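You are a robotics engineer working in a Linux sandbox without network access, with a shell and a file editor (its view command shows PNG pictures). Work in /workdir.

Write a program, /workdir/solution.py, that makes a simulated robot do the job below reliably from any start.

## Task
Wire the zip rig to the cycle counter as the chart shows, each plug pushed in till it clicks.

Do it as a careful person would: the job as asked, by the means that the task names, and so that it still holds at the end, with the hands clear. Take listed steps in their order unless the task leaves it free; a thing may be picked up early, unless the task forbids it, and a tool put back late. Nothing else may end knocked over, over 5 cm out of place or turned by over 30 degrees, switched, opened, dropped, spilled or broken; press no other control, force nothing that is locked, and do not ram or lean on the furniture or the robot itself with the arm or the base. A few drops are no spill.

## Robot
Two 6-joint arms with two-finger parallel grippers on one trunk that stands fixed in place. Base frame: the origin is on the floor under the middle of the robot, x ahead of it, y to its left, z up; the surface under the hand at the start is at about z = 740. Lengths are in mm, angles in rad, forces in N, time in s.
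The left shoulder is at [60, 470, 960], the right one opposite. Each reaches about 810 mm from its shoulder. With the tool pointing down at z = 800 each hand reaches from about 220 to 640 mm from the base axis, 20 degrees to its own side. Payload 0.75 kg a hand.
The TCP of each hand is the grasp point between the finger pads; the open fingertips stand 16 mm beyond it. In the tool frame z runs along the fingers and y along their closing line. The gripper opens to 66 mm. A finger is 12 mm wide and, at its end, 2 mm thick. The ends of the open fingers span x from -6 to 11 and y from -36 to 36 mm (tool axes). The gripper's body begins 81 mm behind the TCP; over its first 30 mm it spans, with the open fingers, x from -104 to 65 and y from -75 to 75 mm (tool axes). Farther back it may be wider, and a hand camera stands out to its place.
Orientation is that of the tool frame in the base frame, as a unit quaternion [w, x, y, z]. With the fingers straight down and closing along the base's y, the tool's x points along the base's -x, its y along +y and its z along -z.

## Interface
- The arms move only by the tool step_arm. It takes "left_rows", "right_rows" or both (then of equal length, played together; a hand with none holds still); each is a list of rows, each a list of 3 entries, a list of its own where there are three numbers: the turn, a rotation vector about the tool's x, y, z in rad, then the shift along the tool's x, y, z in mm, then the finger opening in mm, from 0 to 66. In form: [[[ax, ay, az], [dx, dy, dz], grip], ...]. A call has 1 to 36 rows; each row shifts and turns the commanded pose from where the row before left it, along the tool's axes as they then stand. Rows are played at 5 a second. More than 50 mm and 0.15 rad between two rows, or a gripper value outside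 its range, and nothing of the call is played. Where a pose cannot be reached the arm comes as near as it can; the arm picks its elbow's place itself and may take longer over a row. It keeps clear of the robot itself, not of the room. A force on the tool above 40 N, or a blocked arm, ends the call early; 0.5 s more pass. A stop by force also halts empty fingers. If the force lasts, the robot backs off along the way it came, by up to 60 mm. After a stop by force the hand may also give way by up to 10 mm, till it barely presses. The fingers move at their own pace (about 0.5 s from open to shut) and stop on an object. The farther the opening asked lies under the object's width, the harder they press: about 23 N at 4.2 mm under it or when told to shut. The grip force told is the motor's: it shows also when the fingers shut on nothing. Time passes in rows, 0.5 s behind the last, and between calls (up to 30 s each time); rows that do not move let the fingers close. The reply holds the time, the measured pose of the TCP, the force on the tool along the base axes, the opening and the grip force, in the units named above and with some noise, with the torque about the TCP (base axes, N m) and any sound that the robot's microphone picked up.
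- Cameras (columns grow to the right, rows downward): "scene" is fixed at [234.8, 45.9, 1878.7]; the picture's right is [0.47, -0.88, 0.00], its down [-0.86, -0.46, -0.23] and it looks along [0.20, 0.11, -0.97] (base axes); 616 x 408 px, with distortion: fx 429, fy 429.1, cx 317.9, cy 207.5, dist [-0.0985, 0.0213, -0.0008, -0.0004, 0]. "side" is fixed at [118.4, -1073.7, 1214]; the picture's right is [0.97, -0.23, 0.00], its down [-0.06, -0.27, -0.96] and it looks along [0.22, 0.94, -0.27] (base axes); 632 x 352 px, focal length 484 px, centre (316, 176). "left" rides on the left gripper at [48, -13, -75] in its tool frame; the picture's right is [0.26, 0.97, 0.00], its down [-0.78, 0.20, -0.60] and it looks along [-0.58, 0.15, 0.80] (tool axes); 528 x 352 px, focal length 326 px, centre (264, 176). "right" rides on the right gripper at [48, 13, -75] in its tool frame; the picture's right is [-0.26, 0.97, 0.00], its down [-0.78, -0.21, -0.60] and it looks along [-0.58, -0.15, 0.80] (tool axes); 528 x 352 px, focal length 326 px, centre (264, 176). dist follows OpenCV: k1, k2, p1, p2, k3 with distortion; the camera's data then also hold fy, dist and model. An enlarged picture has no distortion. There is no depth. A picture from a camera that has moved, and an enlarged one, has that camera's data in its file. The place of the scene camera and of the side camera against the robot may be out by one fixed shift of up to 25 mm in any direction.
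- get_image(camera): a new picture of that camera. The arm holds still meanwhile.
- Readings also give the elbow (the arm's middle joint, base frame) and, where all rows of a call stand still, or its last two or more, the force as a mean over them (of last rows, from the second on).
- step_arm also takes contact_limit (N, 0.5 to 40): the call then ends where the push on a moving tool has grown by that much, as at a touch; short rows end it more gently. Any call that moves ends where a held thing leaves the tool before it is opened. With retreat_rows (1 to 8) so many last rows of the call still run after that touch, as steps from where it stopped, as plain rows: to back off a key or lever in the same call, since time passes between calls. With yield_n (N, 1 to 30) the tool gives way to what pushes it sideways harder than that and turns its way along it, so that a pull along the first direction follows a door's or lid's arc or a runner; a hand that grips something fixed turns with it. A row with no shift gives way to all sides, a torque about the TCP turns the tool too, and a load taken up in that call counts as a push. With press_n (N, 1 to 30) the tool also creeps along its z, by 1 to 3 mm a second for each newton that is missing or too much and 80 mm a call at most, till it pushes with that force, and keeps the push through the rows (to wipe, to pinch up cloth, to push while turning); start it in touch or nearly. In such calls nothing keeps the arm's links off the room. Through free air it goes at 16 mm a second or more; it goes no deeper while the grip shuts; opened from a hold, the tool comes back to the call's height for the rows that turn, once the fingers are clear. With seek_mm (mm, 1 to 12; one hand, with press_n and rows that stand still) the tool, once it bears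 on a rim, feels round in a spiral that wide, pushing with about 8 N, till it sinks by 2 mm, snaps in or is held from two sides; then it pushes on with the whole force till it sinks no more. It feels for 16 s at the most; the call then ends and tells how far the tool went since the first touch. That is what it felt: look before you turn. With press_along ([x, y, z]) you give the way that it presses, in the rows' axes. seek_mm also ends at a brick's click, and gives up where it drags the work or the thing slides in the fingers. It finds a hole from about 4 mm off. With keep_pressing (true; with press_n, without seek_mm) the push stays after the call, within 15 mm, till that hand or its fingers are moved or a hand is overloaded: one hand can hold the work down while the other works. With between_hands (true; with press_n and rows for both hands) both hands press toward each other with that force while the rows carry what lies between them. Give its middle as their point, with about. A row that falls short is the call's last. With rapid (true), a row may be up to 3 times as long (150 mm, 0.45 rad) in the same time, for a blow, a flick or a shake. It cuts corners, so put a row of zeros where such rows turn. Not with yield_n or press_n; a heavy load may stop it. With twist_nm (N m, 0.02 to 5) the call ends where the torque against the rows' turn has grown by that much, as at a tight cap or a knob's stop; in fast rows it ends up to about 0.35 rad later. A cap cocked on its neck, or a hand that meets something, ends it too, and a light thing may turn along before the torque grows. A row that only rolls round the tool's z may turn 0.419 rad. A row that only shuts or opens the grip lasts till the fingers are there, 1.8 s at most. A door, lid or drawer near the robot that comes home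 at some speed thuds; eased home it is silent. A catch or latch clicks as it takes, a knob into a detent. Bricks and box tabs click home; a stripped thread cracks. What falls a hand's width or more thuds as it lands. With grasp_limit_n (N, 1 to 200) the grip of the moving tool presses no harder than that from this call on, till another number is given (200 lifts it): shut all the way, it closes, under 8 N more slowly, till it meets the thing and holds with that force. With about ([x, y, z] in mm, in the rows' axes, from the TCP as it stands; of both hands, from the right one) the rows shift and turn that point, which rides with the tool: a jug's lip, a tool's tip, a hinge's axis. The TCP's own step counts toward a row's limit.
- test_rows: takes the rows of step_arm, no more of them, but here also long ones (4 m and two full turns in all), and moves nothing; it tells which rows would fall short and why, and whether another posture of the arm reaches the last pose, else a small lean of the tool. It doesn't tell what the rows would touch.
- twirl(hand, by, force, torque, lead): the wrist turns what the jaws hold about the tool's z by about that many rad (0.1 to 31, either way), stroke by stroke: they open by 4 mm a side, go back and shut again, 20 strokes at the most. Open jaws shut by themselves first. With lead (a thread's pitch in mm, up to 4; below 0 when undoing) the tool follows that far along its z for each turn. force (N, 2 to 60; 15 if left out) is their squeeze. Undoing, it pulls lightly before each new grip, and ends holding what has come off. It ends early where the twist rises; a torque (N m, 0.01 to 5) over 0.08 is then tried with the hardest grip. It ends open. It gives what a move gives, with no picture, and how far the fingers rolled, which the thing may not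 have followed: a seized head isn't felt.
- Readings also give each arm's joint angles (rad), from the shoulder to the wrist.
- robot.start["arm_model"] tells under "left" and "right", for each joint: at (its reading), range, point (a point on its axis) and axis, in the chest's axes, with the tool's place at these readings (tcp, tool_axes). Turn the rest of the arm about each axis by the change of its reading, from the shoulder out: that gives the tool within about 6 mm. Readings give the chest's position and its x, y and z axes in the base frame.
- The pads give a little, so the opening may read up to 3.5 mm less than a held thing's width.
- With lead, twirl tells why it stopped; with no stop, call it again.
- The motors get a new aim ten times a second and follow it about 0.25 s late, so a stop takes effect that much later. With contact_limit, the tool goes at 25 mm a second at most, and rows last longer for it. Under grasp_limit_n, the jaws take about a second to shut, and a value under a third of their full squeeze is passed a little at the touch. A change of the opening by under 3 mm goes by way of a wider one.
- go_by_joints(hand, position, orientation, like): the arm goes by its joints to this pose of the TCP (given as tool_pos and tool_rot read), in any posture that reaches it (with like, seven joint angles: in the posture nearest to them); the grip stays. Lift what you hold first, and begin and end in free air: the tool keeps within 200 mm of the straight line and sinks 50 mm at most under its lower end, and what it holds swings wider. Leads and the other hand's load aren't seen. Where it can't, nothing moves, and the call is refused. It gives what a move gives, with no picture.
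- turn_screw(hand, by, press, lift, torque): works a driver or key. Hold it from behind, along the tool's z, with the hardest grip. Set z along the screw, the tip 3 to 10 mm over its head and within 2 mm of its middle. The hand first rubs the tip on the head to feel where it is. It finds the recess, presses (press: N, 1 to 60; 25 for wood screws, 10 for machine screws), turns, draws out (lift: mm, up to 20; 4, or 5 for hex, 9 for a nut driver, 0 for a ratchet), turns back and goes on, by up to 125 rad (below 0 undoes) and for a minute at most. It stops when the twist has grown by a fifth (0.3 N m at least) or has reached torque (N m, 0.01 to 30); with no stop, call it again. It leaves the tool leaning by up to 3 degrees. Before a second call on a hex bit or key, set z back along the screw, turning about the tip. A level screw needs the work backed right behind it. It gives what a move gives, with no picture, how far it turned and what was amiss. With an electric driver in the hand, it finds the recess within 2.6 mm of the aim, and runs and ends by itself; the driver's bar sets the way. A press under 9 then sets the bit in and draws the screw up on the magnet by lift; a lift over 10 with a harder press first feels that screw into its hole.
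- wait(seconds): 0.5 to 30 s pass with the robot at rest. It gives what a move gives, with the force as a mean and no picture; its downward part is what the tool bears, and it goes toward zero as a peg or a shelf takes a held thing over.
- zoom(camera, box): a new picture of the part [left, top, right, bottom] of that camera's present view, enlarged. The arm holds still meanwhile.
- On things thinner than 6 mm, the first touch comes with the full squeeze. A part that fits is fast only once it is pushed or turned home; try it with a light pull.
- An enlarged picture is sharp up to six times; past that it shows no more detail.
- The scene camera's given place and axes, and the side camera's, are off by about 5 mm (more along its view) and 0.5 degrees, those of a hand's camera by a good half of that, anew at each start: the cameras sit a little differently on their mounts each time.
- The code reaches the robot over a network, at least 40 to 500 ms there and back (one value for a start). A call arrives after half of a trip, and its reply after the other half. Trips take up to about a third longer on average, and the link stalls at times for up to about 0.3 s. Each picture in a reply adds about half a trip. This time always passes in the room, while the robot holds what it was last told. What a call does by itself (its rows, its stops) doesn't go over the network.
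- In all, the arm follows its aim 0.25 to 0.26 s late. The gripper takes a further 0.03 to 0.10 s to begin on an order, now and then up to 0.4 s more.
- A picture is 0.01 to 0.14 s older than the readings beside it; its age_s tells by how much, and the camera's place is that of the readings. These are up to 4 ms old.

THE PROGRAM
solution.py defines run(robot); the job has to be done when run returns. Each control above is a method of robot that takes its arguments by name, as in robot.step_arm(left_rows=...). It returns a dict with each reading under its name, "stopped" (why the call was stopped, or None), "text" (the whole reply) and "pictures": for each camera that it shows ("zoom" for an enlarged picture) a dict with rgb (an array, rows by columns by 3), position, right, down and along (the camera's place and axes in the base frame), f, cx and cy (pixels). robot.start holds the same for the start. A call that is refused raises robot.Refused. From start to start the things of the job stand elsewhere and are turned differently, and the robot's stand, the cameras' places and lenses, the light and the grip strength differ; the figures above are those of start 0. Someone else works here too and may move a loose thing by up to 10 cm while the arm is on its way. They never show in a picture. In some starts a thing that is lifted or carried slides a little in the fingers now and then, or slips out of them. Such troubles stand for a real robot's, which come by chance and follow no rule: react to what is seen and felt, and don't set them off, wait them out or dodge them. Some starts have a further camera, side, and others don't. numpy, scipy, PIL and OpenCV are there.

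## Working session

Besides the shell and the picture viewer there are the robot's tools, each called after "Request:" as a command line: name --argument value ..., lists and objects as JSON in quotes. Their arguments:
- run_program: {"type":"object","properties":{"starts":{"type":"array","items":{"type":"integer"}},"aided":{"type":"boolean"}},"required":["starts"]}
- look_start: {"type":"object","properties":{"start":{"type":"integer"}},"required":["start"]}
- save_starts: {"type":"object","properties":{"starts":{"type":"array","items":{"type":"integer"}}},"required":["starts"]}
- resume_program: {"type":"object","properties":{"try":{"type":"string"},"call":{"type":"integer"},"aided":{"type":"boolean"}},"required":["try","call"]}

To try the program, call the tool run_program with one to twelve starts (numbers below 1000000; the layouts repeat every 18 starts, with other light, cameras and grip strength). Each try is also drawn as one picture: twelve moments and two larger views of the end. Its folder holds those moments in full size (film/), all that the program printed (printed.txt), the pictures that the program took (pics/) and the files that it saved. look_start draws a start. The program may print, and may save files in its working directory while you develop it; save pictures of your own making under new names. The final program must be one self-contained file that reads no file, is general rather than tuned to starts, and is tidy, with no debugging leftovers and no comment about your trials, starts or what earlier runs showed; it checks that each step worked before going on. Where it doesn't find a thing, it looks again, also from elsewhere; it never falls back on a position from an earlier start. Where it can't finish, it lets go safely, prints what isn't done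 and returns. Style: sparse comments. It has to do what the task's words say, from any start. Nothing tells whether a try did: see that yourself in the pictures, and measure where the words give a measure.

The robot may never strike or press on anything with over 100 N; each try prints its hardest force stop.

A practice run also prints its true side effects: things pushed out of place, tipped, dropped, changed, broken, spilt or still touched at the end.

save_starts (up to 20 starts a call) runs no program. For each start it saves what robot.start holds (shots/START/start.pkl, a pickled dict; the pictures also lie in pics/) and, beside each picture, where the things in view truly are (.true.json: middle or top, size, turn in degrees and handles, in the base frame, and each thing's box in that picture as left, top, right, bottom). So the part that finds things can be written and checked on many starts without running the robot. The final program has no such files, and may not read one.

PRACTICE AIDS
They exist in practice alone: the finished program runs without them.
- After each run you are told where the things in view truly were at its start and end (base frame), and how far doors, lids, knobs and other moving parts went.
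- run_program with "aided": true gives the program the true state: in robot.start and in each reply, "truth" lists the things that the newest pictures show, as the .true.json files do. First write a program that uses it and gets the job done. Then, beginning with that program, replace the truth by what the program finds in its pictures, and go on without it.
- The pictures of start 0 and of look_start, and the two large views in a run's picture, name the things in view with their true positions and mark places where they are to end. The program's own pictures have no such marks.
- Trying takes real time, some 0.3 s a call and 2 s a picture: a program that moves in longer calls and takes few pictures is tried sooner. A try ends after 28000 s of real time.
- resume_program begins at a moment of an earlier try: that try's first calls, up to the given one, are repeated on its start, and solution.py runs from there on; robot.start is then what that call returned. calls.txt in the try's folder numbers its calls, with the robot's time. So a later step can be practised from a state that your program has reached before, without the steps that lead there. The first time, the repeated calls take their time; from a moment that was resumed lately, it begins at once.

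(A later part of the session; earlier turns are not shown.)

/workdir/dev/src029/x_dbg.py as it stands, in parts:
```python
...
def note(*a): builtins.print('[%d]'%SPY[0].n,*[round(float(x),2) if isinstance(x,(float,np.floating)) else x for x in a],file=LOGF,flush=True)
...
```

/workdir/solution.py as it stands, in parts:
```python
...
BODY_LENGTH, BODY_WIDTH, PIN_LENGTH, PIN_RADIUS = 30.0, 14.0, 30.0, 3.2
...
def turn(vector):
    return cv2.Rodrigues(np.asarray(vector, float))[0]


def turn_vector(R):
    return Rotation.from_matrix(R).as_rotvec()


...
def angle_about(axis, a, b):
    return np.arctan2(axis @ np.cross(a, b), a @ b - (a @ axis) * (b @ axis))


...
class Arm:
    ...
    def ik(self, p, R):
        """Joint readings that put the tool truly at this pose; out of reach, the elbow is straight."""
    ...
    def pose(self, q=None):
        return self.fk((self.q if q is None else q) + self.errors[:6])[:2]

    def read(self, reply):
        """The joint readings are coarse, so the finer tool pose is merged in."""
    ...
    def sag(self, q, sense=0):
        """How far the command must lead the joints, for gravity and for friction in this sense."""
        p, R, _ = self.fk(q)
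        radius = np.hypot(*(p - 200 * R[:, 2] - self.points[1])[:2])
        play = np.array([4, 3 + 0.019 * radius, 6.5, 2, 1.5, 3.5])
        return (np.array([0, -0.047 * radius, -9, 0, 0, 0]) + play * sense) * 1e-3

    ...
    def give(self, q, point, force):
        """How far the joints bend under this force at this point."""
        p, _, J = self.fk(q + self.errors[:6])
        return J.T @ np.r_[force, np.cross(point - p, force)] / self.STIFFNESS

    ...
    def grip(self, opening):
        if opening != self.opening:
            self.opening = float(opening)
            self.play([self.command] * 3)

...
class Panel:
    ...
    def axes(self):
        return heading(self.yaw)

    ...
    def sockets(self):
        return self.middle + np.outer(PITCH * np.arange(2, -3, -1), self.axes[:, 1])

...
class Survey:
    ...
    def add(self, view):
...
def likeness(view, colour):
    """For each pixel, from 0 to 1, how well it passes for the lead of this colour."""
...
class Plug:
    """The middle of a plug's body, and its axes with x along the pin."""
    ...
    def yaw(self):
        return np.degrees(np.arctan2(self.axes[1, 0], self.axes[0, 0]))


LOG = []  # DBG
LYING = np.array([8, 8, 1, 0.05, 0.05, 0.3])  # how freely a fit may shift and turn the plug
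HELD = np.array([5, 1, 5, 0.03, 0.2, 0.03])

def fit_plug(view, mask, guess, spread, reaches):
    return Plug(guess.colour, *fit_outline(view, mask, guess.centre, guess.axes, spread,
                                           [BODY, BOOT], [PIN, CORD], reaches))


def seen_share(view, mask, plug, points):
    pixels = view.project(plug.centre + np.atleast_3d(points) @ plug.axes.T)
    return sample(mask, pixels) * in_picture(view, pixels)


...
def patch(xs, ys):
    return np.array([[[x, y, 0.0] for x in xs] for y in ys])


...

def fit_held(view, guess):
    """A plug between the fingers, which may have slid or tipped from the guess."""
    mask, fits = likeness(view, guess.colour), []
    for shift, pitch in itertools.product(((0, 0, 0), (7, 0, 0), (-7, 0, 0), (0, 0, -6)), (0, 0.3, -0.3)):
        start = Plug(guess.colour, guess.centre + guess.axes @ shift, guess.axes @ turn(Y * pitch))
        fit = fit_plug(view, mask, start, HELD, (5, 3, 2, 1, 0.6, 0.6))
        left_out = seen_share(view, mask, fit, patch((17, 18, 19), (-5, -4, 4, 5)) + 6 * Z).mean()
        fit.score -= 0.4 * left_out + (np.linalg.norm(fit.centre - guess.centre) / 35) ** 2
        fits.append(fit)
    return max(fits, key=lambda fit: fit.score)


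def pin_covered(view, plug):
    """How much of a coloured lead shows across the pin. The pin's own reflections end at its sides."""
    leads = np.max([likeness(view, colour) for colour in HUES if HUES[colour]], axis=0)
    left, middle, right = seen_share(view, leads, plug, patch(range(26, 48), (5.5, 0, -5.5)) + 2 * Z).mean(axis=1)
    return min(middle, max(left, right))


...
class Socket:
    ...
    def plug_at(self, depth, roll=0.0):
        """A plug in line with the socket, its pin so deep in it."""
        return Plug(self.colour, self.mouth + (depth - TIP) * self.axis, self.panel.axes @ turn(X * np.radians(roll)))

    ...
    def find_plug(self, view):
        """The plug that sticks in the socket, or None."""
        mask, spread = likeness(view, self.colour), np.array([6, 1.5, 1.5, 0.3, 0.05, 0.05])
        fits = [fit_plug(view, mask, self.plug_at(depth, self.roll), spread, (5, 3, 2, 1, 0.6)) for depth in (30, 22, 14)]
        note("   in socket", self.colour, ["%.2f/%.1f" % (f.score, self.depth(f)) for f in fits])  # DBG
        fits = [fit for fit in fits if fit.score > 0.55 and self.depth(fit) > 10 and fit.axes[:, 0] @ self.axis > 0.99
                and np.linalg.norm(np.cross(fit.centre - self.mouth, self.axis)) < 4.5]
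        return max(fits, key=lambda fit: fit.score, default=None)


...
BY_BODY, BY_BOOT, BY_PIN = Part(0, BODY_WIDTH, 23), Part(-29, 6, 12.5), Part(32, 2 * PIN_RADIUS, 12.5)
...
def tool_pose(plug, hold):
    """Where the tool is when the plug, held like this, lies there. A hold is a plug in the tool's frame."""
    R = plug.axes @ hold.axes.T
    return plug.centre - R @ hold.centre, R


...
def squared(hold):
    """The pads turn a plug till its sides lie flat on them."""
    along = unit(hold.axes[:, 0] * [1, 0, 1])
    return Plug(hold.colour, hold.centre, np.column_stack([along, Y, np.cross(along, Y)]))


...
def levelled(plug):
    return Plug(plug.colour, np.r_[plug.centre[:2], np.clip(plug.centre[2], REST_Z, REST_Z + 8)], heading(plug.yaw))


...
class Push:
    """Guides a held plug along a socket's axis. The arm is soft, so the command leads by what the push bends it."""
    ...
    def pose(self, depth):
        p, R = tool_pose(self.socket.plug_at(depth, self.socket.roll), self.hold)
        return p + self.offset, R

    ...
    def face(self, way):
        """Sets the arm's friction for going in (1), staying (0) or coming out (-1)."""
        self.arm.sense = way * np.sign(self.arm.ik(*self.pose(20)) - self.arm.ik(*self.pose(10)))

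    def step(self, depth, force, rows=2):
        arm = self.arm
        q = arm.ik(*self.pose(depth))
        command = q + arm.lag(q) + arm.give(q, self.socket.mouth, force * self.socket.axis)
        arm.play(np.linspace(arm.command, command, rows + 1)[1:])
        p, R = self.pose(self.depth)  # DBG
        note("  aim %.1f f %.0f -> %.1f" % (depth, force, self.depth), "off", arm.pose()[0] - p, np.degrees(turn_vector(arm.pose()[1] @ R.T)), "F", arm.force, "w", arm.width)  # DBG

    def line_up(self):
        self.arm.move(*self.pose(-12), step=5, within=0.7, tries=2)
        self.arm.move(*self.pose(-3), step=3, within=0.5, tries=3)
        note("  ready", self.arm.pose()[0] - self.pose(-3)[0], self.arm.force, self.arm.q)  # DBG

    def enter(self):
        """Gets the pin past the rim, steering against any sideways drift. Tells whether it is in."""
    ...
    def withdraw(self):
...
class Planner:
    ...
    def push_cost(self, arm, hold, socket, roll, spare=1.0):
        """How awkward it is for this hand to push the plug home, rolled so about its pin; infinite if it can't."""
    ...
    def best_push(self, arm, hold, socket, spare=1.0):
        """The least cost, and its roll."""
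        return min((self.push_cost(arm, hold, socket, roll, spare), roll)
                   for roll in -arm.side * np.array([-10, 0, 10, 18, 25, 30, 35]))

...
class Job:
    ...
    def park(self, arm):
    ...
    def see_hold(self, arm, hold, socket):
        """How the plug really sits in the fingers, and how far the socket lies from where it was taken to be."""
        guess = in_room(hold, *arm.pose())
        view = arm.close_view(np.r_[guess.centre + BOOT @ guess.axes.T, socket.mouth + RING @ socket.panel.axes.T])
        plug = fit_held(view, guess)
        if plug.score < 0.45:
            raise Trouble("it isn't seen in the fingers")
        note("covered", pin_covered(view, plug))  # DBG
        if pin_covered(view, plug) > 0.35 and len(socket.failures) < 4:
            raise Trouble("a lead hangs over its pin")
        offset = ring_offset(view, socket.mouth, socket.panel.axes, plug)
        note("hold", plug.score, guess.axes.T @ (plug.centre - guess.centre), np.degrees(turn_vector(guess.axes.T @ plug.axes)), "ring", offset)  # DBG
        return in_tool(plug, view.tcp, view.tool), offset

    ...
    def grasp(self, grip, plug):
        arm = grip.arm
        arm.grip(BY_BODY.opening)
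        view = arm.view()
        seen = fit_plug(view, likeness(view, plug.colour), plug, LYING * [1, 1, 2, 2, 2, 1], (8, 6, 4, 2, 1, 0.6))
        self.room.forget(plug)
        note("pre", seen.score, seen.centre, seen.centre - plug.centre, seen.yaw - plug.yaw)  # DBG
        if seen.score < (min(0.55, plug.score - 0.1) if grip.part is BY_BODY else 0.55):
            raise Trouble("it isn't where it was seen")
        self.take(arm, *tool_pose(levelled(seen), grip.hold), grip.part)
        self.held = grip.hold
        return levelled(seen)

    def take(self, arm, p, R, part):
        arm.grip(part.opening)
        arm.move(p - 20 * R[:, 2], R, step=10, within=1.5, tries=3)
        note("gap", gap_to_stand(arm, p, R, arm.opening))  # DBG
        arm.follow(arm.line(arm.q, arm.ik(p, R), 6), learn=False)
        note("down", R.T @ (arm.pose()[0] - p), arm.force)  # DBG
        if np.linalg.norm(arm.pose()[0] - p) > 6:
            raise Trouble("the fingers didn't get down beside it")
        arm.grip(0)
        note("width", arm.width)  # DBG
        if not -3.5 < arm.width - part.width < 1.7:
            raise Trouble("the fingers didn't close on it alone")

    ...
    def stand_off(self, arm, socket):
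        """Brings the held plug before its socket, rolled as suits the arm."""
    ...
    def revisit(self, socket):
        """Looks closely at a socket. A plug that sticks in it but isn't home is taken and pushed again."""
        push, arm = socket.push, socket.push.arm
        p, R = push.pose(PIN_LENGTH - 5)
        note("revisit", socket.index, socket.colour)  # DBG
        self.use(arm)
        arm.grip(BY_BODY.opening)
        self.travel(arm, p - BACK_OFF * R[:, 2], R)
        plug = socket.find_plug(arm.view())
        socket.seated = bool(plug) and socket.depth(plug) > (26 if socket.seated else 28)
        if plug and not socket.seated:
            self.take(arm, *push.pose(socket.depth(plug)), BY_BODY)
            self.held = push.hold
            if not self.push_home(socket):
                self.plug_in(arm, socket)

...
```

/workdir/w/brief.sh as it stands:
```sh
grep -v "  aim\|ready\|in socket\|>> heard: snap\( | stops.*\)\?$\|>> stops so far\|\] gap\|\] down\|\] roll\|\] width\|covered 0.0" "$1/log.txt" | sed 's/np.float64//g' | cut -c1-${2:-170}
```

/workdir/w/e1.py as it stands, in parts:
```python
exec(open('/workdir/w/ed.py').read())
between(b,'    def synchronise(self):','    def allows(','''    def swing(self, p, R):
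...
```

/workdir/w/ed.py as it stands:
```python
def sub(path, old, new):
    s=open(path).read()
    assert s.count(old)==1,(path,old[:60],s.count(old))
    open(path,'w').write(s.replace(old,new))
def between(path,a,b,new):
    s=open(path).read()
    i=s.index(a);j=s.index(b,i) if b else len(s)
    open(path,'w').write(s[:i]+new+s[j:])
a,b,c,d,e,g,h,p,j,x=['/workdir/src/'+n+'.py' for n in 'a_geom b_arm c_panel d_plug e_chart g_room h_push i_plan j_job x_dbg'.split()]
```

```bash
cd /workdir; cat > w/e2.py <<'E'
exec(open('/workdir/w/ed.py').read())
between(d,'def fit_held(','def pin_covered(','''def fit_held(view, guess, on_edge):
    """A plug between the fingers, which may have slid or tipped from the guess. Its roll about the pin is ignored."""
    mask, fits = likeness(view, guess.colour), []
    roll, spread = turn(X * on_edge * np.pi / 4), HELD + 0.2 * on_edge * np.eye(6)[3]
    for shift, pitch in itertools.product(((0, 0, 0), (7, 0, 0), (-7, 0, 0), (0, 0, -6)), (0, 0.3, -0.3)):
        start = Plug(guess.colour, guess.centre + guess.axes @ shift, guess.axes @ turn(Y * pitch) @ roll)
        fit = fit_plug(view, mask, start, spread, (5, 3, 2, 1, 0.6, 0.6))
        fit.axes = fit.axes @ turn(X * angle_about(X, Y, fit.axes.T @ guess.axes[:, 1]))
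        left_out = seen_share(view, mask, fit, patch((17, 18, 19), (-5, -4, 4, 5)) + 6 * Z).mean()
        fit.score -= 0.4 * left_out + (np.linalg.norm(fit.centre - guess.centre) / 35) ** 2
        fits.append(fit)
    return max(fits, key=lambda fit: fit.score)


''')
sub(d,'''        return np.degrees(np.arctan2(self.axes[1, 0], self.axes[0, 0]))
''','''        return np.degrees(np.arctan2(self.axes[1, 0], self.axes[0, 0]))

    @property
    def on_edge(self):
        return abs(self.axes[2, 1:]).min() > 0.25
''')
sub(j,"plug = fit_held(view, guess)","plug = fit_held(view, guess, on_edge=arm.width > BODY_WIDTH + 1.7)")
sub(j,"LYING * [1, 1, 2, 2, 2, 1]","LYING * [1, 1, 2, 5, 2, 1]")
sub(j,"self.take(arm, *tool_pose(levelled(seen), grip.hold), grip.part)","self.take(arm, *tool_pose(levelled(seen), grip.hold), grip.part, seen.on_edge and grip.part is BY_BODY)")
sub(j,"def take(self, arm, p, R, part):","def take(self, arm, p, R, part, on_edge):")
sub(j,"arm.width - part.width < 1.7:","arm.width - part.width < (6 if on_edge else 1.7):")
sub(j,"self.take(arm, *push.pose(socket.depth(plug)), BY_BODY)","self.take(arm, *push.pose(socket.depth(plug)), BY_BODY, on_edge=True)")
sub(g,'''        fits = [fit_plug(view, mask, self.plug_at(depth, self.roll), spread, (5, 3, 2, 1, 0.6)) for depth in (30, 22, 14)]
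''','''        fits = [fit_plug(view, mask, self.plug_at(depth, self.roll + roll), spread, (5, 3, 2, 1, 0.6))
                for depth in (30, 22, 14) for roll in (0, 45)]
''')
E
python3 w/e2.py
cat > dev/e15.py <<'E'
RNG=np.random.default_rng(int(time.time()))
EXP=[]
def step2(self,depth,force,P,rec,rows=2):
    arm=self.arm
    q=arm.ik(*self.pose(depth));g=arm.sag(q)
    load=g+arm.give(q,self.socket.mouth,force*self.socket.axis)
    eta=np.array([P['base'],P['mid'],P['mid'],0,0,0])
    play=arm.sag(q,1)-g+eta*(abs(load)-abs(g))
    command=load+q+arm.sense*play+arm.trim
    arm.play(np.linspace(arm.command,command,rows+1)[1:])
    p,R=self.pose(self.depth)
    rec.append(dict(aim=depth,f=force,d=self.depth,q=arm.q.copy(),ref=arm.ik(p,R),cmd=command,F=arm.force,T=np.array(arm.robot.last[arm.name+'_torque']),trim=arm.trim.copy(),sense=arm.sense.copy(),off=arm.pose()[0]-p,rot=turn_vector(arm.pose()[1]@R.T),w=arm.width))
    note("  aim %.1f f %.0f -> %.1f" % (depth, force, self.depth), "off", arm.pose()[0] - p, np.degrees(turn_vector(arm.pose()[1] @ R.T)), "F", arm.force, "w", arm.width)
def drive2(self,P,goal=24):
    arm,clicks,force,rec,stop=self.arm,self.arm.clicks,2.0,[],0
    trim=arm.trim.copy();d=0
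    try:
        self.face(1)
        for _ in range(24 if self.enter() else 0):
            before=self.depth
            arm.trim+=P['integ']*(arm.ik(*self.pose(before))-arm.q)
            step2(self,before+P['lead'],force,P,rec)
            gain,hard=self.depth-before,force>=26 or np.linalg.norm(arm.force)>33
            if arm.clicks>clicks or self.depth>goal or hard and gain<.3: break
            if gain<.66*P['lead'] and not hard: force+=2
        d=self.depth
        arm.trim=trim
        self.face(0);self.step(self.depth,0,4)
    except Trouble as t:
        stop=1;d=self.depth;self.face(0);arm.trim=trim
    r=dict(P,n=len(rec),F=round(float(max([np.linalg.norm(s['F']) for s in rec],default=0)),1),f=force,d=round(float(d),1),stop=stop,click=arm.clicks-clicks)
    EXP.append(dict(r,rec=rec,arm=arm.name,mouth=self.socket.mouth,roll=self.socket.roll,hold=vars(self.hold)))
    pickle.dump(EXP,open('exp.pkl','wb'))
    return r
DONE=set()
_plug_in=Job.plug_in
def plug_in(self,arm,socket):
    if arm.name not in DONE:
        DONE.add(arm.name)
        self.held=squared(self.held)
        S=[s for s in self.room.sockets if not s.seated and self.planner.best_push(arm,self.held,s)[0]<np.inf]
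        S=[S[-1],S[len(S)//3]] if arm.side>0 else [S[0],S[-2]]
        for s in S:
            self.stand_off(arm,s)
            combos=[dict(base=b,lead=l,integ=i,mid=RNG.choice([0,.4])) for b in (0,.4,.8) for l in (1.5,3) for i in (0,.4)]
            for k in RNG.permutation(12):
                self.held,offset=self.see_hold(arm,self.held,s)
                if self.planner.push_cost(arm,self.held,s,s.roll,spare=0.3)==np.inf:
                    self.stand_off(arm,s);self.held,offset=self.see_hold(arm,self.held,s)
                push=Push(arm,self.held,s,offset);push.line_up()
                note('EXP',arm.name,s.mouth,s.roll,drive2(push,combos[k]))
                for _ in range(3):
                    try: push.withdraw();break
                    except Trouble as t:
                        note('EXP withdraw',t)
                        if arm.width<3: raise
                if not arm.in_step:
                    self.park(arm);self.stand_off(arm,s)
    _plug_in(self,arm,socket)
    if len(DONE)==2: self.room.sockets[:]=[]
Job.plug_in=plug_in
E
cat src/[a-j]_*.py src/x_dbg.py dev/e15.py > solution.py; python3 -m py_compile solution.py
```

```text
(no output)
```

Request:
run_program --starts '[113,118,107]' --aided true

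```text
start 113: the program ran to its end; ended at 344 s after 226 calls; force stops 5, the hardest at 48 N; side effects: none; picture: runs/030_start113/film.png
truly, at the start (base frame, mm): red lead middle [338.0, 122.0, 743.0]; red plug middle [325.0, 455.0, 747.0], turned 2.0 degrees; red plug middle [352.0, -210.0, 747.0], turned -178.0 degrees; yellow lead middle [221.0, 46.0, 743.0]; yellow plug middle [242.0, 378.0, 747.0], turned -3.0 degrees; yellow plug middle [201.0, -286.0, 747.0], turned 176.0 degrees; green lead middle [371.0, 119.0, 745.0]; green plug middle [371.0, 448.0, 747.0], turned 1.0 degrees; green plug middle [423.0, -204.0, 747.0], turned -172.0 degrees; white lead middle [397.0, -40.0, 743.0]; white plug middle [462.0, 286.0, 747.0], turned -12.0 degrees; white plug middle [339.0, -368.0, 747.0], turned 170.0 degrees; orange lead middle [468.0, 44.0, 743.0]; orange plug middle [439.0, 376.0, 747.0], turned 5.0 degrees; orange plug middle [497.0, -288.0, 747.0], turned -175.0 degrees
truly, at the end (base frame, mm): red lead middle [338.0, 122.0, 743.0]; red plug middle [325.0, 455.0, 747.0], turned 2.0 degrees; red plug middle [352.0, -210.0, 747.0], turned -178.0 degrees; yellow lead middle [221.0, 46.0, 743.0]; yellow plug middle [242.0, 378.0, 747.0], turned -3.0 degrees; yellow plug middle [201.0, -286.0, 747.0], turned 176.0 degrees; green lead middle [371.0, 119.0, 745.0]; green plug middle [371.0, 448.0, 747.0], turned 0.0 degrees; green plug middle [423.0, -205.0, 747.0], turned -172.0 degrees; white lead middle [394.0, -40.0, 744.0]; white plug middle [462.0, 286.0, 747.0], turned -14.0 degrees; white plug middle [339.0, -368.0, 747.0], turned 170.0 degrees; orange lead middle [442.0, 67.0, 755.0]; orange plug middle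 [504.0, -75.0, 779.0], turned -91.0 degrees; orange plug middle [506.0, 15.0, 780.0], turned -89.0 degrees
[151] Parking: stopped in row 3 (left hand): the force on the tool passed its limit at 46 N (the readings are from a
[153] Parking: stopped in row 4 (left hand): the force on the tool passed its limit at 40 N (the readings are from a
[159] orange plug: it isn't seen in the fingers
[213] Parking: stopped in row 3 (right hand): the force on the tool passed its limit at 48 N (the readings are from 
[215] Parking: stopped in row 4 (right hand): the force on the tool passed its limit at 48 N (the readings are from 
[217] Parking: stopped in row 4 (right hand): the force on the tool passed its limit at 48 N (the readings are from 
[217] orange plug: the right hand doesn't get back to its side
Traceback (most recent call last):
  File "solution.py", line 1515, in run
    try: job.run()
         ~~~~~~~^^
  File "solution.py", line 1463, in run
    self.work()
    ~~~~~~~~~^^
  File "solution.py", line 1456, in work
    self.wire()
    ~~~~~~~~~^^
  File "solution.py", line 1423, in wire
    self.attempt(self.revisit, socket)
    ~~~~~~~~~~~~^^^^^^^^^^^^^^^^^^^^^^
  File "solution.py", line 1405, in attempt
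    step(socket, *more)
    ~~~~^^^^^^^^^^^^^^^
  File "solution.py", line 1388, in revisit
    push, arm = socket.push, socket.push.arm
                             ^^^^^^^^^^^^^^^
AttributeError: 'NoneType' object has no attribute 'arm'

[226] seated [False, False, False, False, False, False, False, False, False, False] cpu 16.747512001

start 118: the program ran to its end; ended at 1507 s after 1149 calls; force stops 0; side effects: none; picture: runs/030_start118/film.png
truly, at the start (base frame, mm): red lead middle [347.0, 175.0, 743.0]; red plug middle [351.0, 508.0, 747.0], turned -1.0 degrees; red plug middle [341.0, -158.0, 747.0], turned 179.0 degrees; yellow lead middle [237.0, 220.0, 743.0]; yellow plug middle [255.0, 552.0, 747.0], turned -3.0 degrees; yellow plug middle [220.0, -113.0, 747.0], turned 177.0 degrees; green lead middle [332.0, 20.0, 749.0]; green plug middle [288.0, 332.0, 749.0], turned 32.0 degrees; green plug middle [276.0, -295.0, 747.0], turned 152.0 degrees; white lead middle [310.0, 166.0, 744.0]; white plug middle [312.0, 497.0, 747.0], turned 0.0 degrees; white plug middle [281.0, -161.0, 747.0], turned 161.0 degrees; orange lead middle [432.0, 132.0, 743.0]; orange plug middle [428.0, 465.0, 747.0], turned 1.0 degrees; orange plug middle [436.0, -201.0, 747.0], turned -179.0 degrees
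truly, at the end (base frame, mm): red lead middle [316.0, -146.0, 745.0]; red plug middle [334.0, 34.0, 747.0], turned -161.0 degrees; red plug middle [265.0, -32.0, 749.0], turned -71.0 degrees; yellow lead middle [217.0, 220.0, 743.0]; yellow plug middle [255.0, 551.0, 747.0], turned -4.0 degrees; yellow plug middle [190.0, -111.0, 747.0], turned -176.0 degrees; green lead middle [355.0, 45.0, 751.0]; green plug middle [265.0, 304.0, 747.0], turned -9.0 degrees; green plug middle [517.0, -115.0, 780.0], turned -90.0 degrees; white lead middle [349.0, 118.0, 756.0]; white plug middle [517.0, 240.0, 780.0], turned -90.0 degrees; white plug middle [517.0, 20.0, 780.0], turned -90.0 degrees; orange lead middle [396.0, -9.0, 749.0]; orange plug middle [517.0, 195.0, 780.0], turned -90.0 degrees; orange plug middle [445.0, -323.0, 747.0], turned -172.0 degrees
[1026] red plug: it sits badly in the fingers
[1029] Laying it down: the right hand fell short of its aim
[1071] green plug: a lead hangs over its pin
[1149] Not done: no lead is plugged in.
[1149] seated [] cpu 34.064718506

start 107: the program ran to its end; ended at 1560 s after 1154 calls; force stops 0; side effects: none; picture: runs/030_start107/film.png
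truly, at the start (base frame, mm): red lead middle [329.0, 188.0, 743.0]; red plug middle [334.0, 521.0, 747.0], turned -1.0 degrees; red plug middle [325.0, -144.0, 747.0], turned -178.0 degrees; yellow lead middle [219.0, 162.0, 743.0]; yellow plug middle [233.0, 494.0, 747.0], turned -2.0 degrees; yellow plug middle [206.0, -171.0, 747.0], turned 178.0 degrees; green lead middle [369.0, 56.0, 743.0]; green plug middle [404.0, 379.0, 747.0], turned 4.0 degrees; green plug middle [337.0, -269.0, 747.0], turned -177.0 degrees; white lead middle [380.0, 267.0, 744.0]; white plug middle [388.0, 600.0, 747.0], turned -2.0 degrees; white plug middle [381.0, -66.0, 747.0], turned 179.0 degrees; orange lead middle [486.0, 139.0, 743.0]; orange plug middle [496.0, 472.0, 747.0], turned -2.0 degrees; orange plug middle [477.0, -194.0, 747.0], turned 178.0 degrees
truly, at the end (base frame, mm): red lead middle [308.0, 188.0, 743.0]; red plug middle [334.0, 518.0, 747.0], turned -11.0 degrees; red plug middle [325.0, -144.0, 747.0], turned -177.0 degrees; yellow lead middle [219.0, 162.0, 743.0]; yellow plug middle [233.0, 494.0, 747.0], turned -2.0 degrees; yellow plug middle [206.0, -171.0, 747.0], turned 178.0 degrees; green lead middle [380.0, 1.0, 757.0]; green plug middle [363.0, 9.0, 749.0], turned -1.0 degrees; green plug middle [517.0, -65.0, 780.0], turned 89.0 degrees; white lead middle [363.0, 130.0, 748.0]; white plug middle [517.0, 290.0, 780.0], turned -90.0 degrees; white plug middle [371.0, -173.0, 747.0], turned 172.0 degrees; orange lead middle [372.0, 222.0, 750.0]; orange plug middle [391.0, 543.0, 747.0], turned -16.0 degrees; orange plug middle [517.0, -20.0, 780.0], turned -90.0 degrees
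[276] green plug: it sits badly in the fingers
[354] orange plug: it isn't where it was seen
[1154] Not done: no lead is plugged in.
[1154] seated [] cpu 32.818055393
```

```bash
cd /workdir; grep -h "EXP\|swing\|!!" runs/030_start*/log.txt | sed 's/np.float64//g' | cut -c1-200
```

```text
[1] swing right [ 0. -0. -0. -0.  0.  0.] None 3.1
[2] swing left [-0. -0. -0.  0.  0.  0.] None 4.8
[38] swing left [ 0. -0.  0. -0.  0.  0.] None 62.5
[82] swing right [ 0. -0.  0. -0.  0. -0.] None 138.3
[147] EXP left [512.6 -65.8 780. ] -30 {'base': 0.8, 'lead': 3, 'integ': 0.4, 'mid': (0.4), 'n': 7, 'F': 31.3, 'f': 6.0, 'd': 24.7, 'stop': 0, 'click': 0}
[174] EXP left [512.6 -65.8 780. ] -30 {'base': 0.4, 'lead': 3, 'integ': 0.4, 'mid': (0.4), 'n': 8, 'F': 27.9, 'f': 6.0, 'd': 24.2, 'stop': 0, 'click': 0}
[201] EXP left [512.6 -65.8 780. ] -30 {'base': 0.4, 'lead': 1.5, 'integ': 0.4, 'mid': (0.4), 'n': 8, 'F': 26.3, 'f': 8.0, 'd': 24.8, 'stop': 0, 'click': 0}
[233] EXP left [512.6 -65.8 780. ] -30 {'base': 0.8, 'lead': 3, 'integ': 0, 'mid': (0.4), 'n': 8, 'F': 26.7, 'f': 6.0, 'd': 26.0, 'stop': 0, 'click': 0}
[266] EXP left [512.6 -65.8 780. ] -30 {'base': 0, 'lead': 1.5, 'integ': 0, 'mid': (0.4), 'n': 11, 'F': 30.1, 'f': 8.0, 'd': 24.2, 'stop': 0, 'click': 0}
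[276] !! green plug: it sits badly in the fingers
[347] swing left [ 0. -0.  0.  0.  0. -0.] None 510.0
[354] !! orange plug: it isn't where it was seen
[387] swing right [-0. -0. -0. -0. -0. -0.] None 579.1
[427] swing left [ 0. -0. -0. -0.  0.  0.] None 635.5
[462] EXP right [512.9  69.2 780. ] 30 {'base': 0, 'lead': 1.5, 'integ': 0, 'mid': (0.0), 'n': 12, 'F': 26.7, 'f': 12.0, 'd': 24.0, 'stop': 0, 'click': 0}
[492] EXP right [512.9  69.2 780. ] 30 {'base': 0.4, 'lead': 3, 'integ': 0.4, 'mid': (0.0), 'n': 8, 'F': 25.8, 'f': 6.0, 'd': 26.1, 'stop': 0, 'click': 0}
[523] EXP right [512.9  69.2 780. ] 30 {'base': 0.8, 'lead': 1.5, 'integ': 0, 'mid': (0.4), 'n': 10, 'F': 27.4, 'f': 6.0, 'd': 26.3, 'stop': 0, 'click': 0}
[551] EXP right [512.9  69.2 780. ] 30 {'base': 0.4, 'lead': 3, 'integ': 0, 'mid': (0.0), 'n': 6, 'F': 26.5, 'f': 6.0, 'd': 25.1, 'stop': 0, 'click': 0}
[582] EXP right [512.9  69.2 780. ] 30 {'base': 0, 'lead': 1.5, 'integ': 0.4, 'mid': (0.4), 'n': 10, 'F': 24.7, 'f': 8.0, 'd': 25.5, 'stop': 0, 'click': 0}
[609] EXP right [512.9  69.2 780. ] 30 {'base': 0, 'lead': 3, 'integ': 0.4, 'mid': (0.0), 'n': 9, 'F': 24.6, 'f': 8.0, 'd': 26.8, 'stop': 0, 'click': 0}
[638] EXP right [512.9  69.2 780. ] 30 {'base': 0.8, 'lead': 3, 'integ': 0, 'mid': (0.0), 'n': 9, 'F': 24.3, 'f': 8.0, 'd': 27.9, 'stop': 0, 'click': 0}
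[644] EXP withdraw it sticks in the socket
[650] EXP withdraw it sticks in the socket
[678] EXP right [512.9  69.2 780. ] 30 {'base': 0.4, 'lead': 1.5, 'integ': 0.4, 'mid': (0.4), 'n': 10, 'F': 27.2, 'f': 6.0, 'd': 26.5, 'stop': 0, 'click': 0}
[702] EXP right [512.9  69.2 780. ] 30 {'base': 0.8, 'lead': 3, 'integ': 0.4, 'mid': (0.0), 'n': 6, 'F': 24.8, 'f': 6.0, 'd': 24.6, 'stop': 0, 'click': 0}
[731] EXP right [512.9  69.2 780. ] 30 {'base': 0.8, 'lead': 1.5, 'integ': 0.4, 'mid': (0.0), 'n': 9, 'F': 26.4, 'f': 6.0, 'd': 24.6, 'stop': 0, 'click': 0}
[756] EXP right [512.9  69.2 780. ] 30 {'base': 0, 'lead': 3, 'integ': 0, 'mid': (0.0), 'n': 6, 'F': 25.1, 'f': 6.0, 'd': 26.3, 'stop': 0, 'click': 0}
[787] EXP right [512.9  69.2 780. ] 30 {'base': 0.4, 'lead': 1.5, 'integ': 0, 'mid': (0.4), 'n': 9, 'F': 24.5, 'f': 6.0, 'd': 24.8, 'stop': 0, 'click': 0}
[815] EXP right [512.8  24.2 780. ] 10 {'base': 0, 'lead': 3, 'integ': 0.4, 'mid': (0.4), 'n': 8, 'F': 27.0, 'f': 6.0, 'd': 26.7, 'stop': 0, 'click': 0}
[846] EXP right [512.8  24.2 780. ] 10 {'base': 0.4, 'lead': 1.5, 'integ': 0, 'mid': (0.4), 'n': 11, 'F': 35.2, 'f': 10.0, 'd': 25.1, 'stop': 0, 'click': 0}
[870] EXP right [512.8  24.2 780. ] 10 {'base': 0.8, 'lead': 1.5, 'integ': 0, 'mid': (0.0), 'n': 8, 'F': 27.2, 'f': 6.0, 'd': 24.4, 'stop': 0, 'click': 0}
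[900] EXP right [512.8  24.2 780. ] 10 {'base': 0, 'lead': 1.5, 'integ': 0, 'mid': (0.0), 'n': 11, 'F': 29.4, 'f': 10.0, 'd': 25.2, 'stop': 0, 'click': 0}
[925] EXP right [512.8  24.2 780. ] 10 {'base': 0.8, 'lead': 3, 'integ': 0, 'mid': (0.4), 'n': 6, 'F': 28.7, 'f': 6.0, 'd': 25.6, 'stop': 0, 'click': 0}
[951] EXP right [512.8  24.2 780. ] 10 {'base': 0.4, 'lead': 3, 'integ': 0.4, 'mid': (0.4), 'n': 6, 'F': 28.8, 'f': 6.0, 'd': 27.1, 'stop': 0, 'click': 0}
[978] EXP right [512.8  24.2 780. ] 10 {'base': 0, 'lead': 3, 'integ': 0, 'mid': (0.0), 'n': 8, 'F': 29.6, 'f': 10.0, 'd': 25.0, 'stop': 0, 'click': 0}
[1008] EXP right [512.8  24.2 780. ] 10 {'base': 0, 'lead': 1.5, 'integ': 0.4, 'mid': (0.0), 'n': 11, 'F': 25.1, 'f': 10.0, 'd': 27.7, 'stop': 0, 'click': 0}
[1035] EXP right [512.8  24.2 780. ] 10 {'base': 0.4, 'lead': 1.5, 'integ': 0.4, 'mid': (0.4), 'n': 7, 'F': 26.2, 'f': 6.0, 'd': 26.3, 'stop': 0, 'click': 0}
[1057] EXP right [512.8  24.2 780. ] 10 {'base': 0.8, 'lead': 3, 'integ': 0.4, 'mid': (0.4), 'n': 6, 'F': 26.3, 'f': 6.0, 'd': 27.3, 'stop': 0, 'click': 0}
[1084] EXP right [512.8  24.2 780. ] 10 {'base': 0.8, 'lead': 1.5, 'integ': 0.4, 'mid': (0.4), 'n': 9, 'F': 27.3, 'f': 4.0, 'd': 28.0, 'stop': 0, 'click': 0}
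[1107] EXP right [512.8  24.2 780. ] 10 {'base': 0.4, 'lead': 3, 'integ': 0, 'mid': (0.4), 'n': 6, 'F': 26.2, 'f': 6.0, 'd': 25.5, 'stop': 0, 'click': 0}
[1144] swing right [ 0. -0. -0. -0.  0.  0.] None 1544.2
[1149] swing left [ 0. -0. -0. -0. -0.  0.] None 1551.3
[1154] swing right [ 0. -0.  0. -0.  0.  0.] None 1560.3
[1154] !! Not done: no lead is plugged in.
[1154] !! seated [] cpu 32.82
[1] swing right [-0. -0. -0.  0.  0. -0.] None 1.8
[2] swing left [-0. -0. -0.  0.  0. -0.] None 3.6
[42] swing left [ 0. -0. -0. -0.  0. -0.] None 76.9
[85] swing right [ 0. -0.  0. -0.  0.  0.] None 145.7
[133] EXP left [525.1 -74.5 780. ] -35 {'base': 0.8, 'lead': 3, 'integ': 0.4, 'mid': (0.4), 'n': 7, 'F': 25.5, 'f': 10.0, 'd': 22.7, 'stop': 1, 'click': 0}
[135] EXP withdraw it sticks in the socket
[141] EXP withdraw it sticks in the socket
[149] EXP withdraw it sticks in the socket
[151] !! Parking: stopped in row 3 (left hand): the force on the tool passed its limit at 46 N (the readings are from after the stop); the commanded pose is now the measured one
[153] !! Parking: stopped in row 4 (left hand): the force on the tool passed its limit at 40 N (the readings are from after the stop); the commanded pose is now the measured one
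[156] swing left [-0. -0.  0. -0. -0.  0.] None 238.7
[159] !! orange plug: it isn't seen in the fingers
[166] swing left [ 0. -0. -0.  0. -0. -0.] None 258.6
[204] EXP right [525.3  15.5 780. ] 10 {'base': 0, 'lead': 1.5, 'integ': 0, 'mid': (0.0), 'n': 13, 'F': 28.9, 'f': 16.0, 'd': 21.5, 'stop': 1, 'click': 0}
[206] EXP withdraw it sticks in the socket
[208] EXP withdraw it sticks in the socket
[211] EXP withdraw it sticks in the socket
[213] !! Parking: stopped in row 3 (right hand): the force on the tool passed its limit at 48 N (the readings are from after the stop); the commanded pose is now the measured one
[215] !! Parking: stopped in row 4 (right hand): the force on the tool passed its limit at 48 N (the readings are from after the stop); the commanded pose is now the measured one
[217] !! Parking: stopped in row 4 (right hand): the force on the tool passed its limit at 48 N (the readings are from after the stop); the commanded pose is now the measured one
[217] !! orange plug: the right hand doesn't get back to its side
[222] swing right [-0. -0.  0.  0. -0. -0.] None 338.3
[226] !! seated [False, False, False, False, False, False, False, False, False, False] cpu 16.75
[1] swing right [ 0. -0. -0.  0.  0.  0.] None 2.1
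[2] swing left [ 0. -0. -0. -0.  0.  0.] None 3.9
[45] swing left [-0. -0.  0.  0. -0. -0.] None 75.7
[85] swing right [-0. -0. -0. -0.  0. -0.] None 136.0
[137] EXP left [520.9 -70.4 780. ] -30 {'base': 0.4, 'lead': 1.5, 'integ': 0.4, 'mid': (0.4), 'n': 12, 'F': 26.1, 'f': 6.0, 'd': 25.8, 'stop': 0, 'click': 0}
[164] EXP left [520.9 -70.4 780. ] -30 {'base': 0.4, 'lead': 3, 'integ': 0.4, 'mid': (0.4), 'n': 7, 'F': 25.6, 'f': 6.0, 'd': 27.5, 'stop': 0, 'click': 0}
[192] EXP left [520.9 -70.4 780. ] -30 {'base': 0.8, 'lead': 3, 'integ': 0.4, 'mid': (0.4), 'n': 6, 'F': 27.2, 'f': 6.0, 'd': 24.3, 'stop': 0, 'click': 0}
[221] EXP left [520.9 -70.4 780. ] -30 {'base': 0, 'lead': 1.5, 'integ': 0.4, 'mid': (0.4), 'n': 11, 'F': 24.1, 'f': 8.0, 'd': 27.5, 'stop': 0, 'click': 0}
[251] EXP left [520.9 -70.4 780. ] -30 {'base': 0.4, 'lead': 1.5, 'integ': 0, 'mid': (0.4), 'n': 10, 'F': 25.7, 'f': 6.0, 'd': 25.3, 'stop': 0, 'click': 0}
[277] EXP left [520.9 -70.4 780. ] -30 {'base': 0.8, 'lead': 3, 'integ': 0, 'mid': (0.0), 'n': 7, 'F': 25.6, 'f': 6.0, 'd': 24.8, 'stop': 0, 'click': 0}
[308] EXP left [520.9 -70.4 780. ] -30 {'base': 0, 'lead': 3, 'integ': 0.4, 'mid': (0.4), 'n': 7, 'F': 29.2, 'f': 6.0, 'd': 24.1, 'stop': 0, 'click': 0}
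[343] EXP left [520.9 -70.4 780. ] -30 {'base': 0, 'lead': 1.5, 'integ': 0, 'mid': (0.4), 'n': 13, 'F': 27.7, 'f': 10.0, 'd': 25.5, 'stop': 0, 'click': 0}
[372] EXP left [520.9 -70.4 780. ] -30 {'base': 0, 'lead': 3, 'integ': 0, 'mid': (0.0), 'n': 7, 'F': 27.0, 'f': 10.0, 'd': 24.6, 'stop': 0, 'click': 0}
[400] EXP left [520.9 -70.4 780. ] -30 {'base': 0.4, 'lead': 3, 'integ': 0, 'mid': (0.0), 'n': 5, 'F': 27.6, 'f': 6.0, 'd': 24.7, 'stop': 0, 'click': 0}
[428] EXP left [520.9 -70.4 780. ] -30 {'base': 0.8, 'lead': 1.5, 'integ': 0.4, 'mid': (0.0), 'n': 8, 'F': 25.0, 'f': 4.0, 'd': 24.8, 'stop': 0, 'click': 0}
[460] EXP left [520.9 -70.4 780. ] -30 {'base': 0.8, 'lead': 1.5, 'integ': 0, 'mid': (0.4), 'n': 10, 'F': 28.3, 'f': 6.0, 'd': 26.5, 'stop': 0, 'click': 0}
[492] EXP left [515.2 240.3 780. ] 0 {'base': 0.8, 'lead': 3, 'integ': 0, 'mid': (0.4), 'n': 7, 'F': 19.7, 'f': 6.0, 'd': 25.5, 'stop': 0, 'click': 0}
[519] EXP left [515.2 240.3 780. ] 0 {'base': 0.4, 'lead': 3, 'integ': 0, 'mid': (0.4), 'n': 8, 'F': 21.4, 'f': 8.0, 'd': 26.3, 'stop': 0, 'click': 0}
[546] EXP left [515.2 240.3 780. ] 0 {'base': 0.8, 'lead': 3, 'integ': 0.4, 'mid': (0.4), 'n': 7, 'F': 21.4, 'f': 6.0, 'd': 27.5, 'stop': 0, 'click': 0}
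[576] EXP left [515.2 240.3 780. ] 0 {'base': 0, 'lead': 1.5, 'integ': 0, 'mid': (0.0), 'n': 13, 'F': 19.9, 'f': 10.0, 'd': 24.4, 'stop': 0, 'click': 0}
[601] EXP left [515.2 240.3 780. ] 0 {'base': 0.8, 'lead': 1.5, 'integ': 0.4, 'mid': (0.0), 'n': 10, 'F': 20.0, 'f': 6.0, 'd': 24.5, 'stop': 0, 'click': 0}
[632] EXP left [515.2 240.3 780. ] 0 {'base': 0.4, 'lead': 1.5, 'integ': 0, 'mid': (0.4), 'n': 12, 'F': 21.8, 'f': 10.0, 'd': 26.0, 'stop': 0, 'click': 0}
[665] EXP left [515.2 240.3 780. ] 0 {'base': 0.8, 'lead': 1.5, 'integ': 0, 'mid': (0.0), 'n': 11, 'F': 22.7, 'f': 8.0, 'd': 24.7, 'stop': 0, 'click': 0}
[693] EXP left [515.2 240.3 780. ] 0 {'base': 0, 'lead': 1.5, 'integ': 0.4, 'mid': (0.0), 'n': 10, 'F': 20.0, 'f': 8.0, 'd': 24.9, 'stop': 0, 'click': 0}
[721] EXP left [515.2 240.3 780. ] 0 {'base': 0.4, 'lead': 1.5, 'integ': 0.4, 'mid': (0.0), 'n': 10, 'F': 20.6, 'f': 8.0, 'd': 24.1, 'stop': 0, 'click': 0}
[748] EXP left [515.2 240.3 780. ] 0 {'base': 0, 'lead': 3, 'integ': 0, 'mid': (0.4), 'n': 8, 'F': 20.0, 'f': 8.0, 'd': 26.8, 'stop': 0, 'click': 0}
[772] EXP left [515.2 240.3 780. ] 0 {'base': 0, 'lead': 3, 'integ': 0.4, 'mid': (0.4), 'n': 7, 'F': 22.0, 'f': 6.0, 'd': 26.6, 'stop': 0, 'click': 0}
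[798] EXP left [515.2 240.3 780. ] 0 {'base': 0.4, 'lead': 3, 'integ': 0.4, 'mid': (0.4), 'n': 7, 'F': 21.4, 'f': 6.0, 'd': 25.2, 'stop': 0, 'click': 0}
[879] swing left [-0. -0.  0.  0.  0. -0.] None 1105.6
[883] swing right [ 0. -0. -0.  0.  0. -0.] None 1111.4
[924] swing left [ 0. -0.  0.  0.  0. -0.] None 1171.5
[975] EXP right [519.3  64.6 780. ] 25 {'base': 0.4, 'lead': 3, 'integ': 0, 'mid': (0.0), 'n': 8, 'F': 29.6, 'f': 12.0, 'd': 23.8, 'stop': 1, 'click': 0}
[977] EXP withdraw it sticks in the socket
[979] EXP withdraw it sticks in the socket
[993] swing right [ 0. -0.  0. -0. -0.  0.] None 1273.0
[1024] EXP right [519.3  64.6 780. ] 30 {'base': 0, 'lead': 1.5, 'integ': 0.4, 'mid': (0.4), 'n': 21, 'F': 30.7, 'f': 26.0, 'd': 22.2, 'stop': 0, 'click': 0}
[1026] !! red plug: it sits badly in the fingers
[1029] !! Laying it down: the right hand fell short of its aim
[1034] swing right [ 0. -0. -0. -0.  0.  0.] None 1330.7
[1071] !! green plug: a lead hangs over its pin
[1139] swing right [ 0. -0.  0. -0. -0.  0.] None 1492.4
[1144] swing left [ 0. -0.  0.  0. -0. -0.] None 1498.8
[1149] swing right [ 0. -0. -0. -0. -0.  0.] None 1506.9
[1149] !! Not done: no lead is plugged in.
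[1149] !! seated [] cpu 34.06
```

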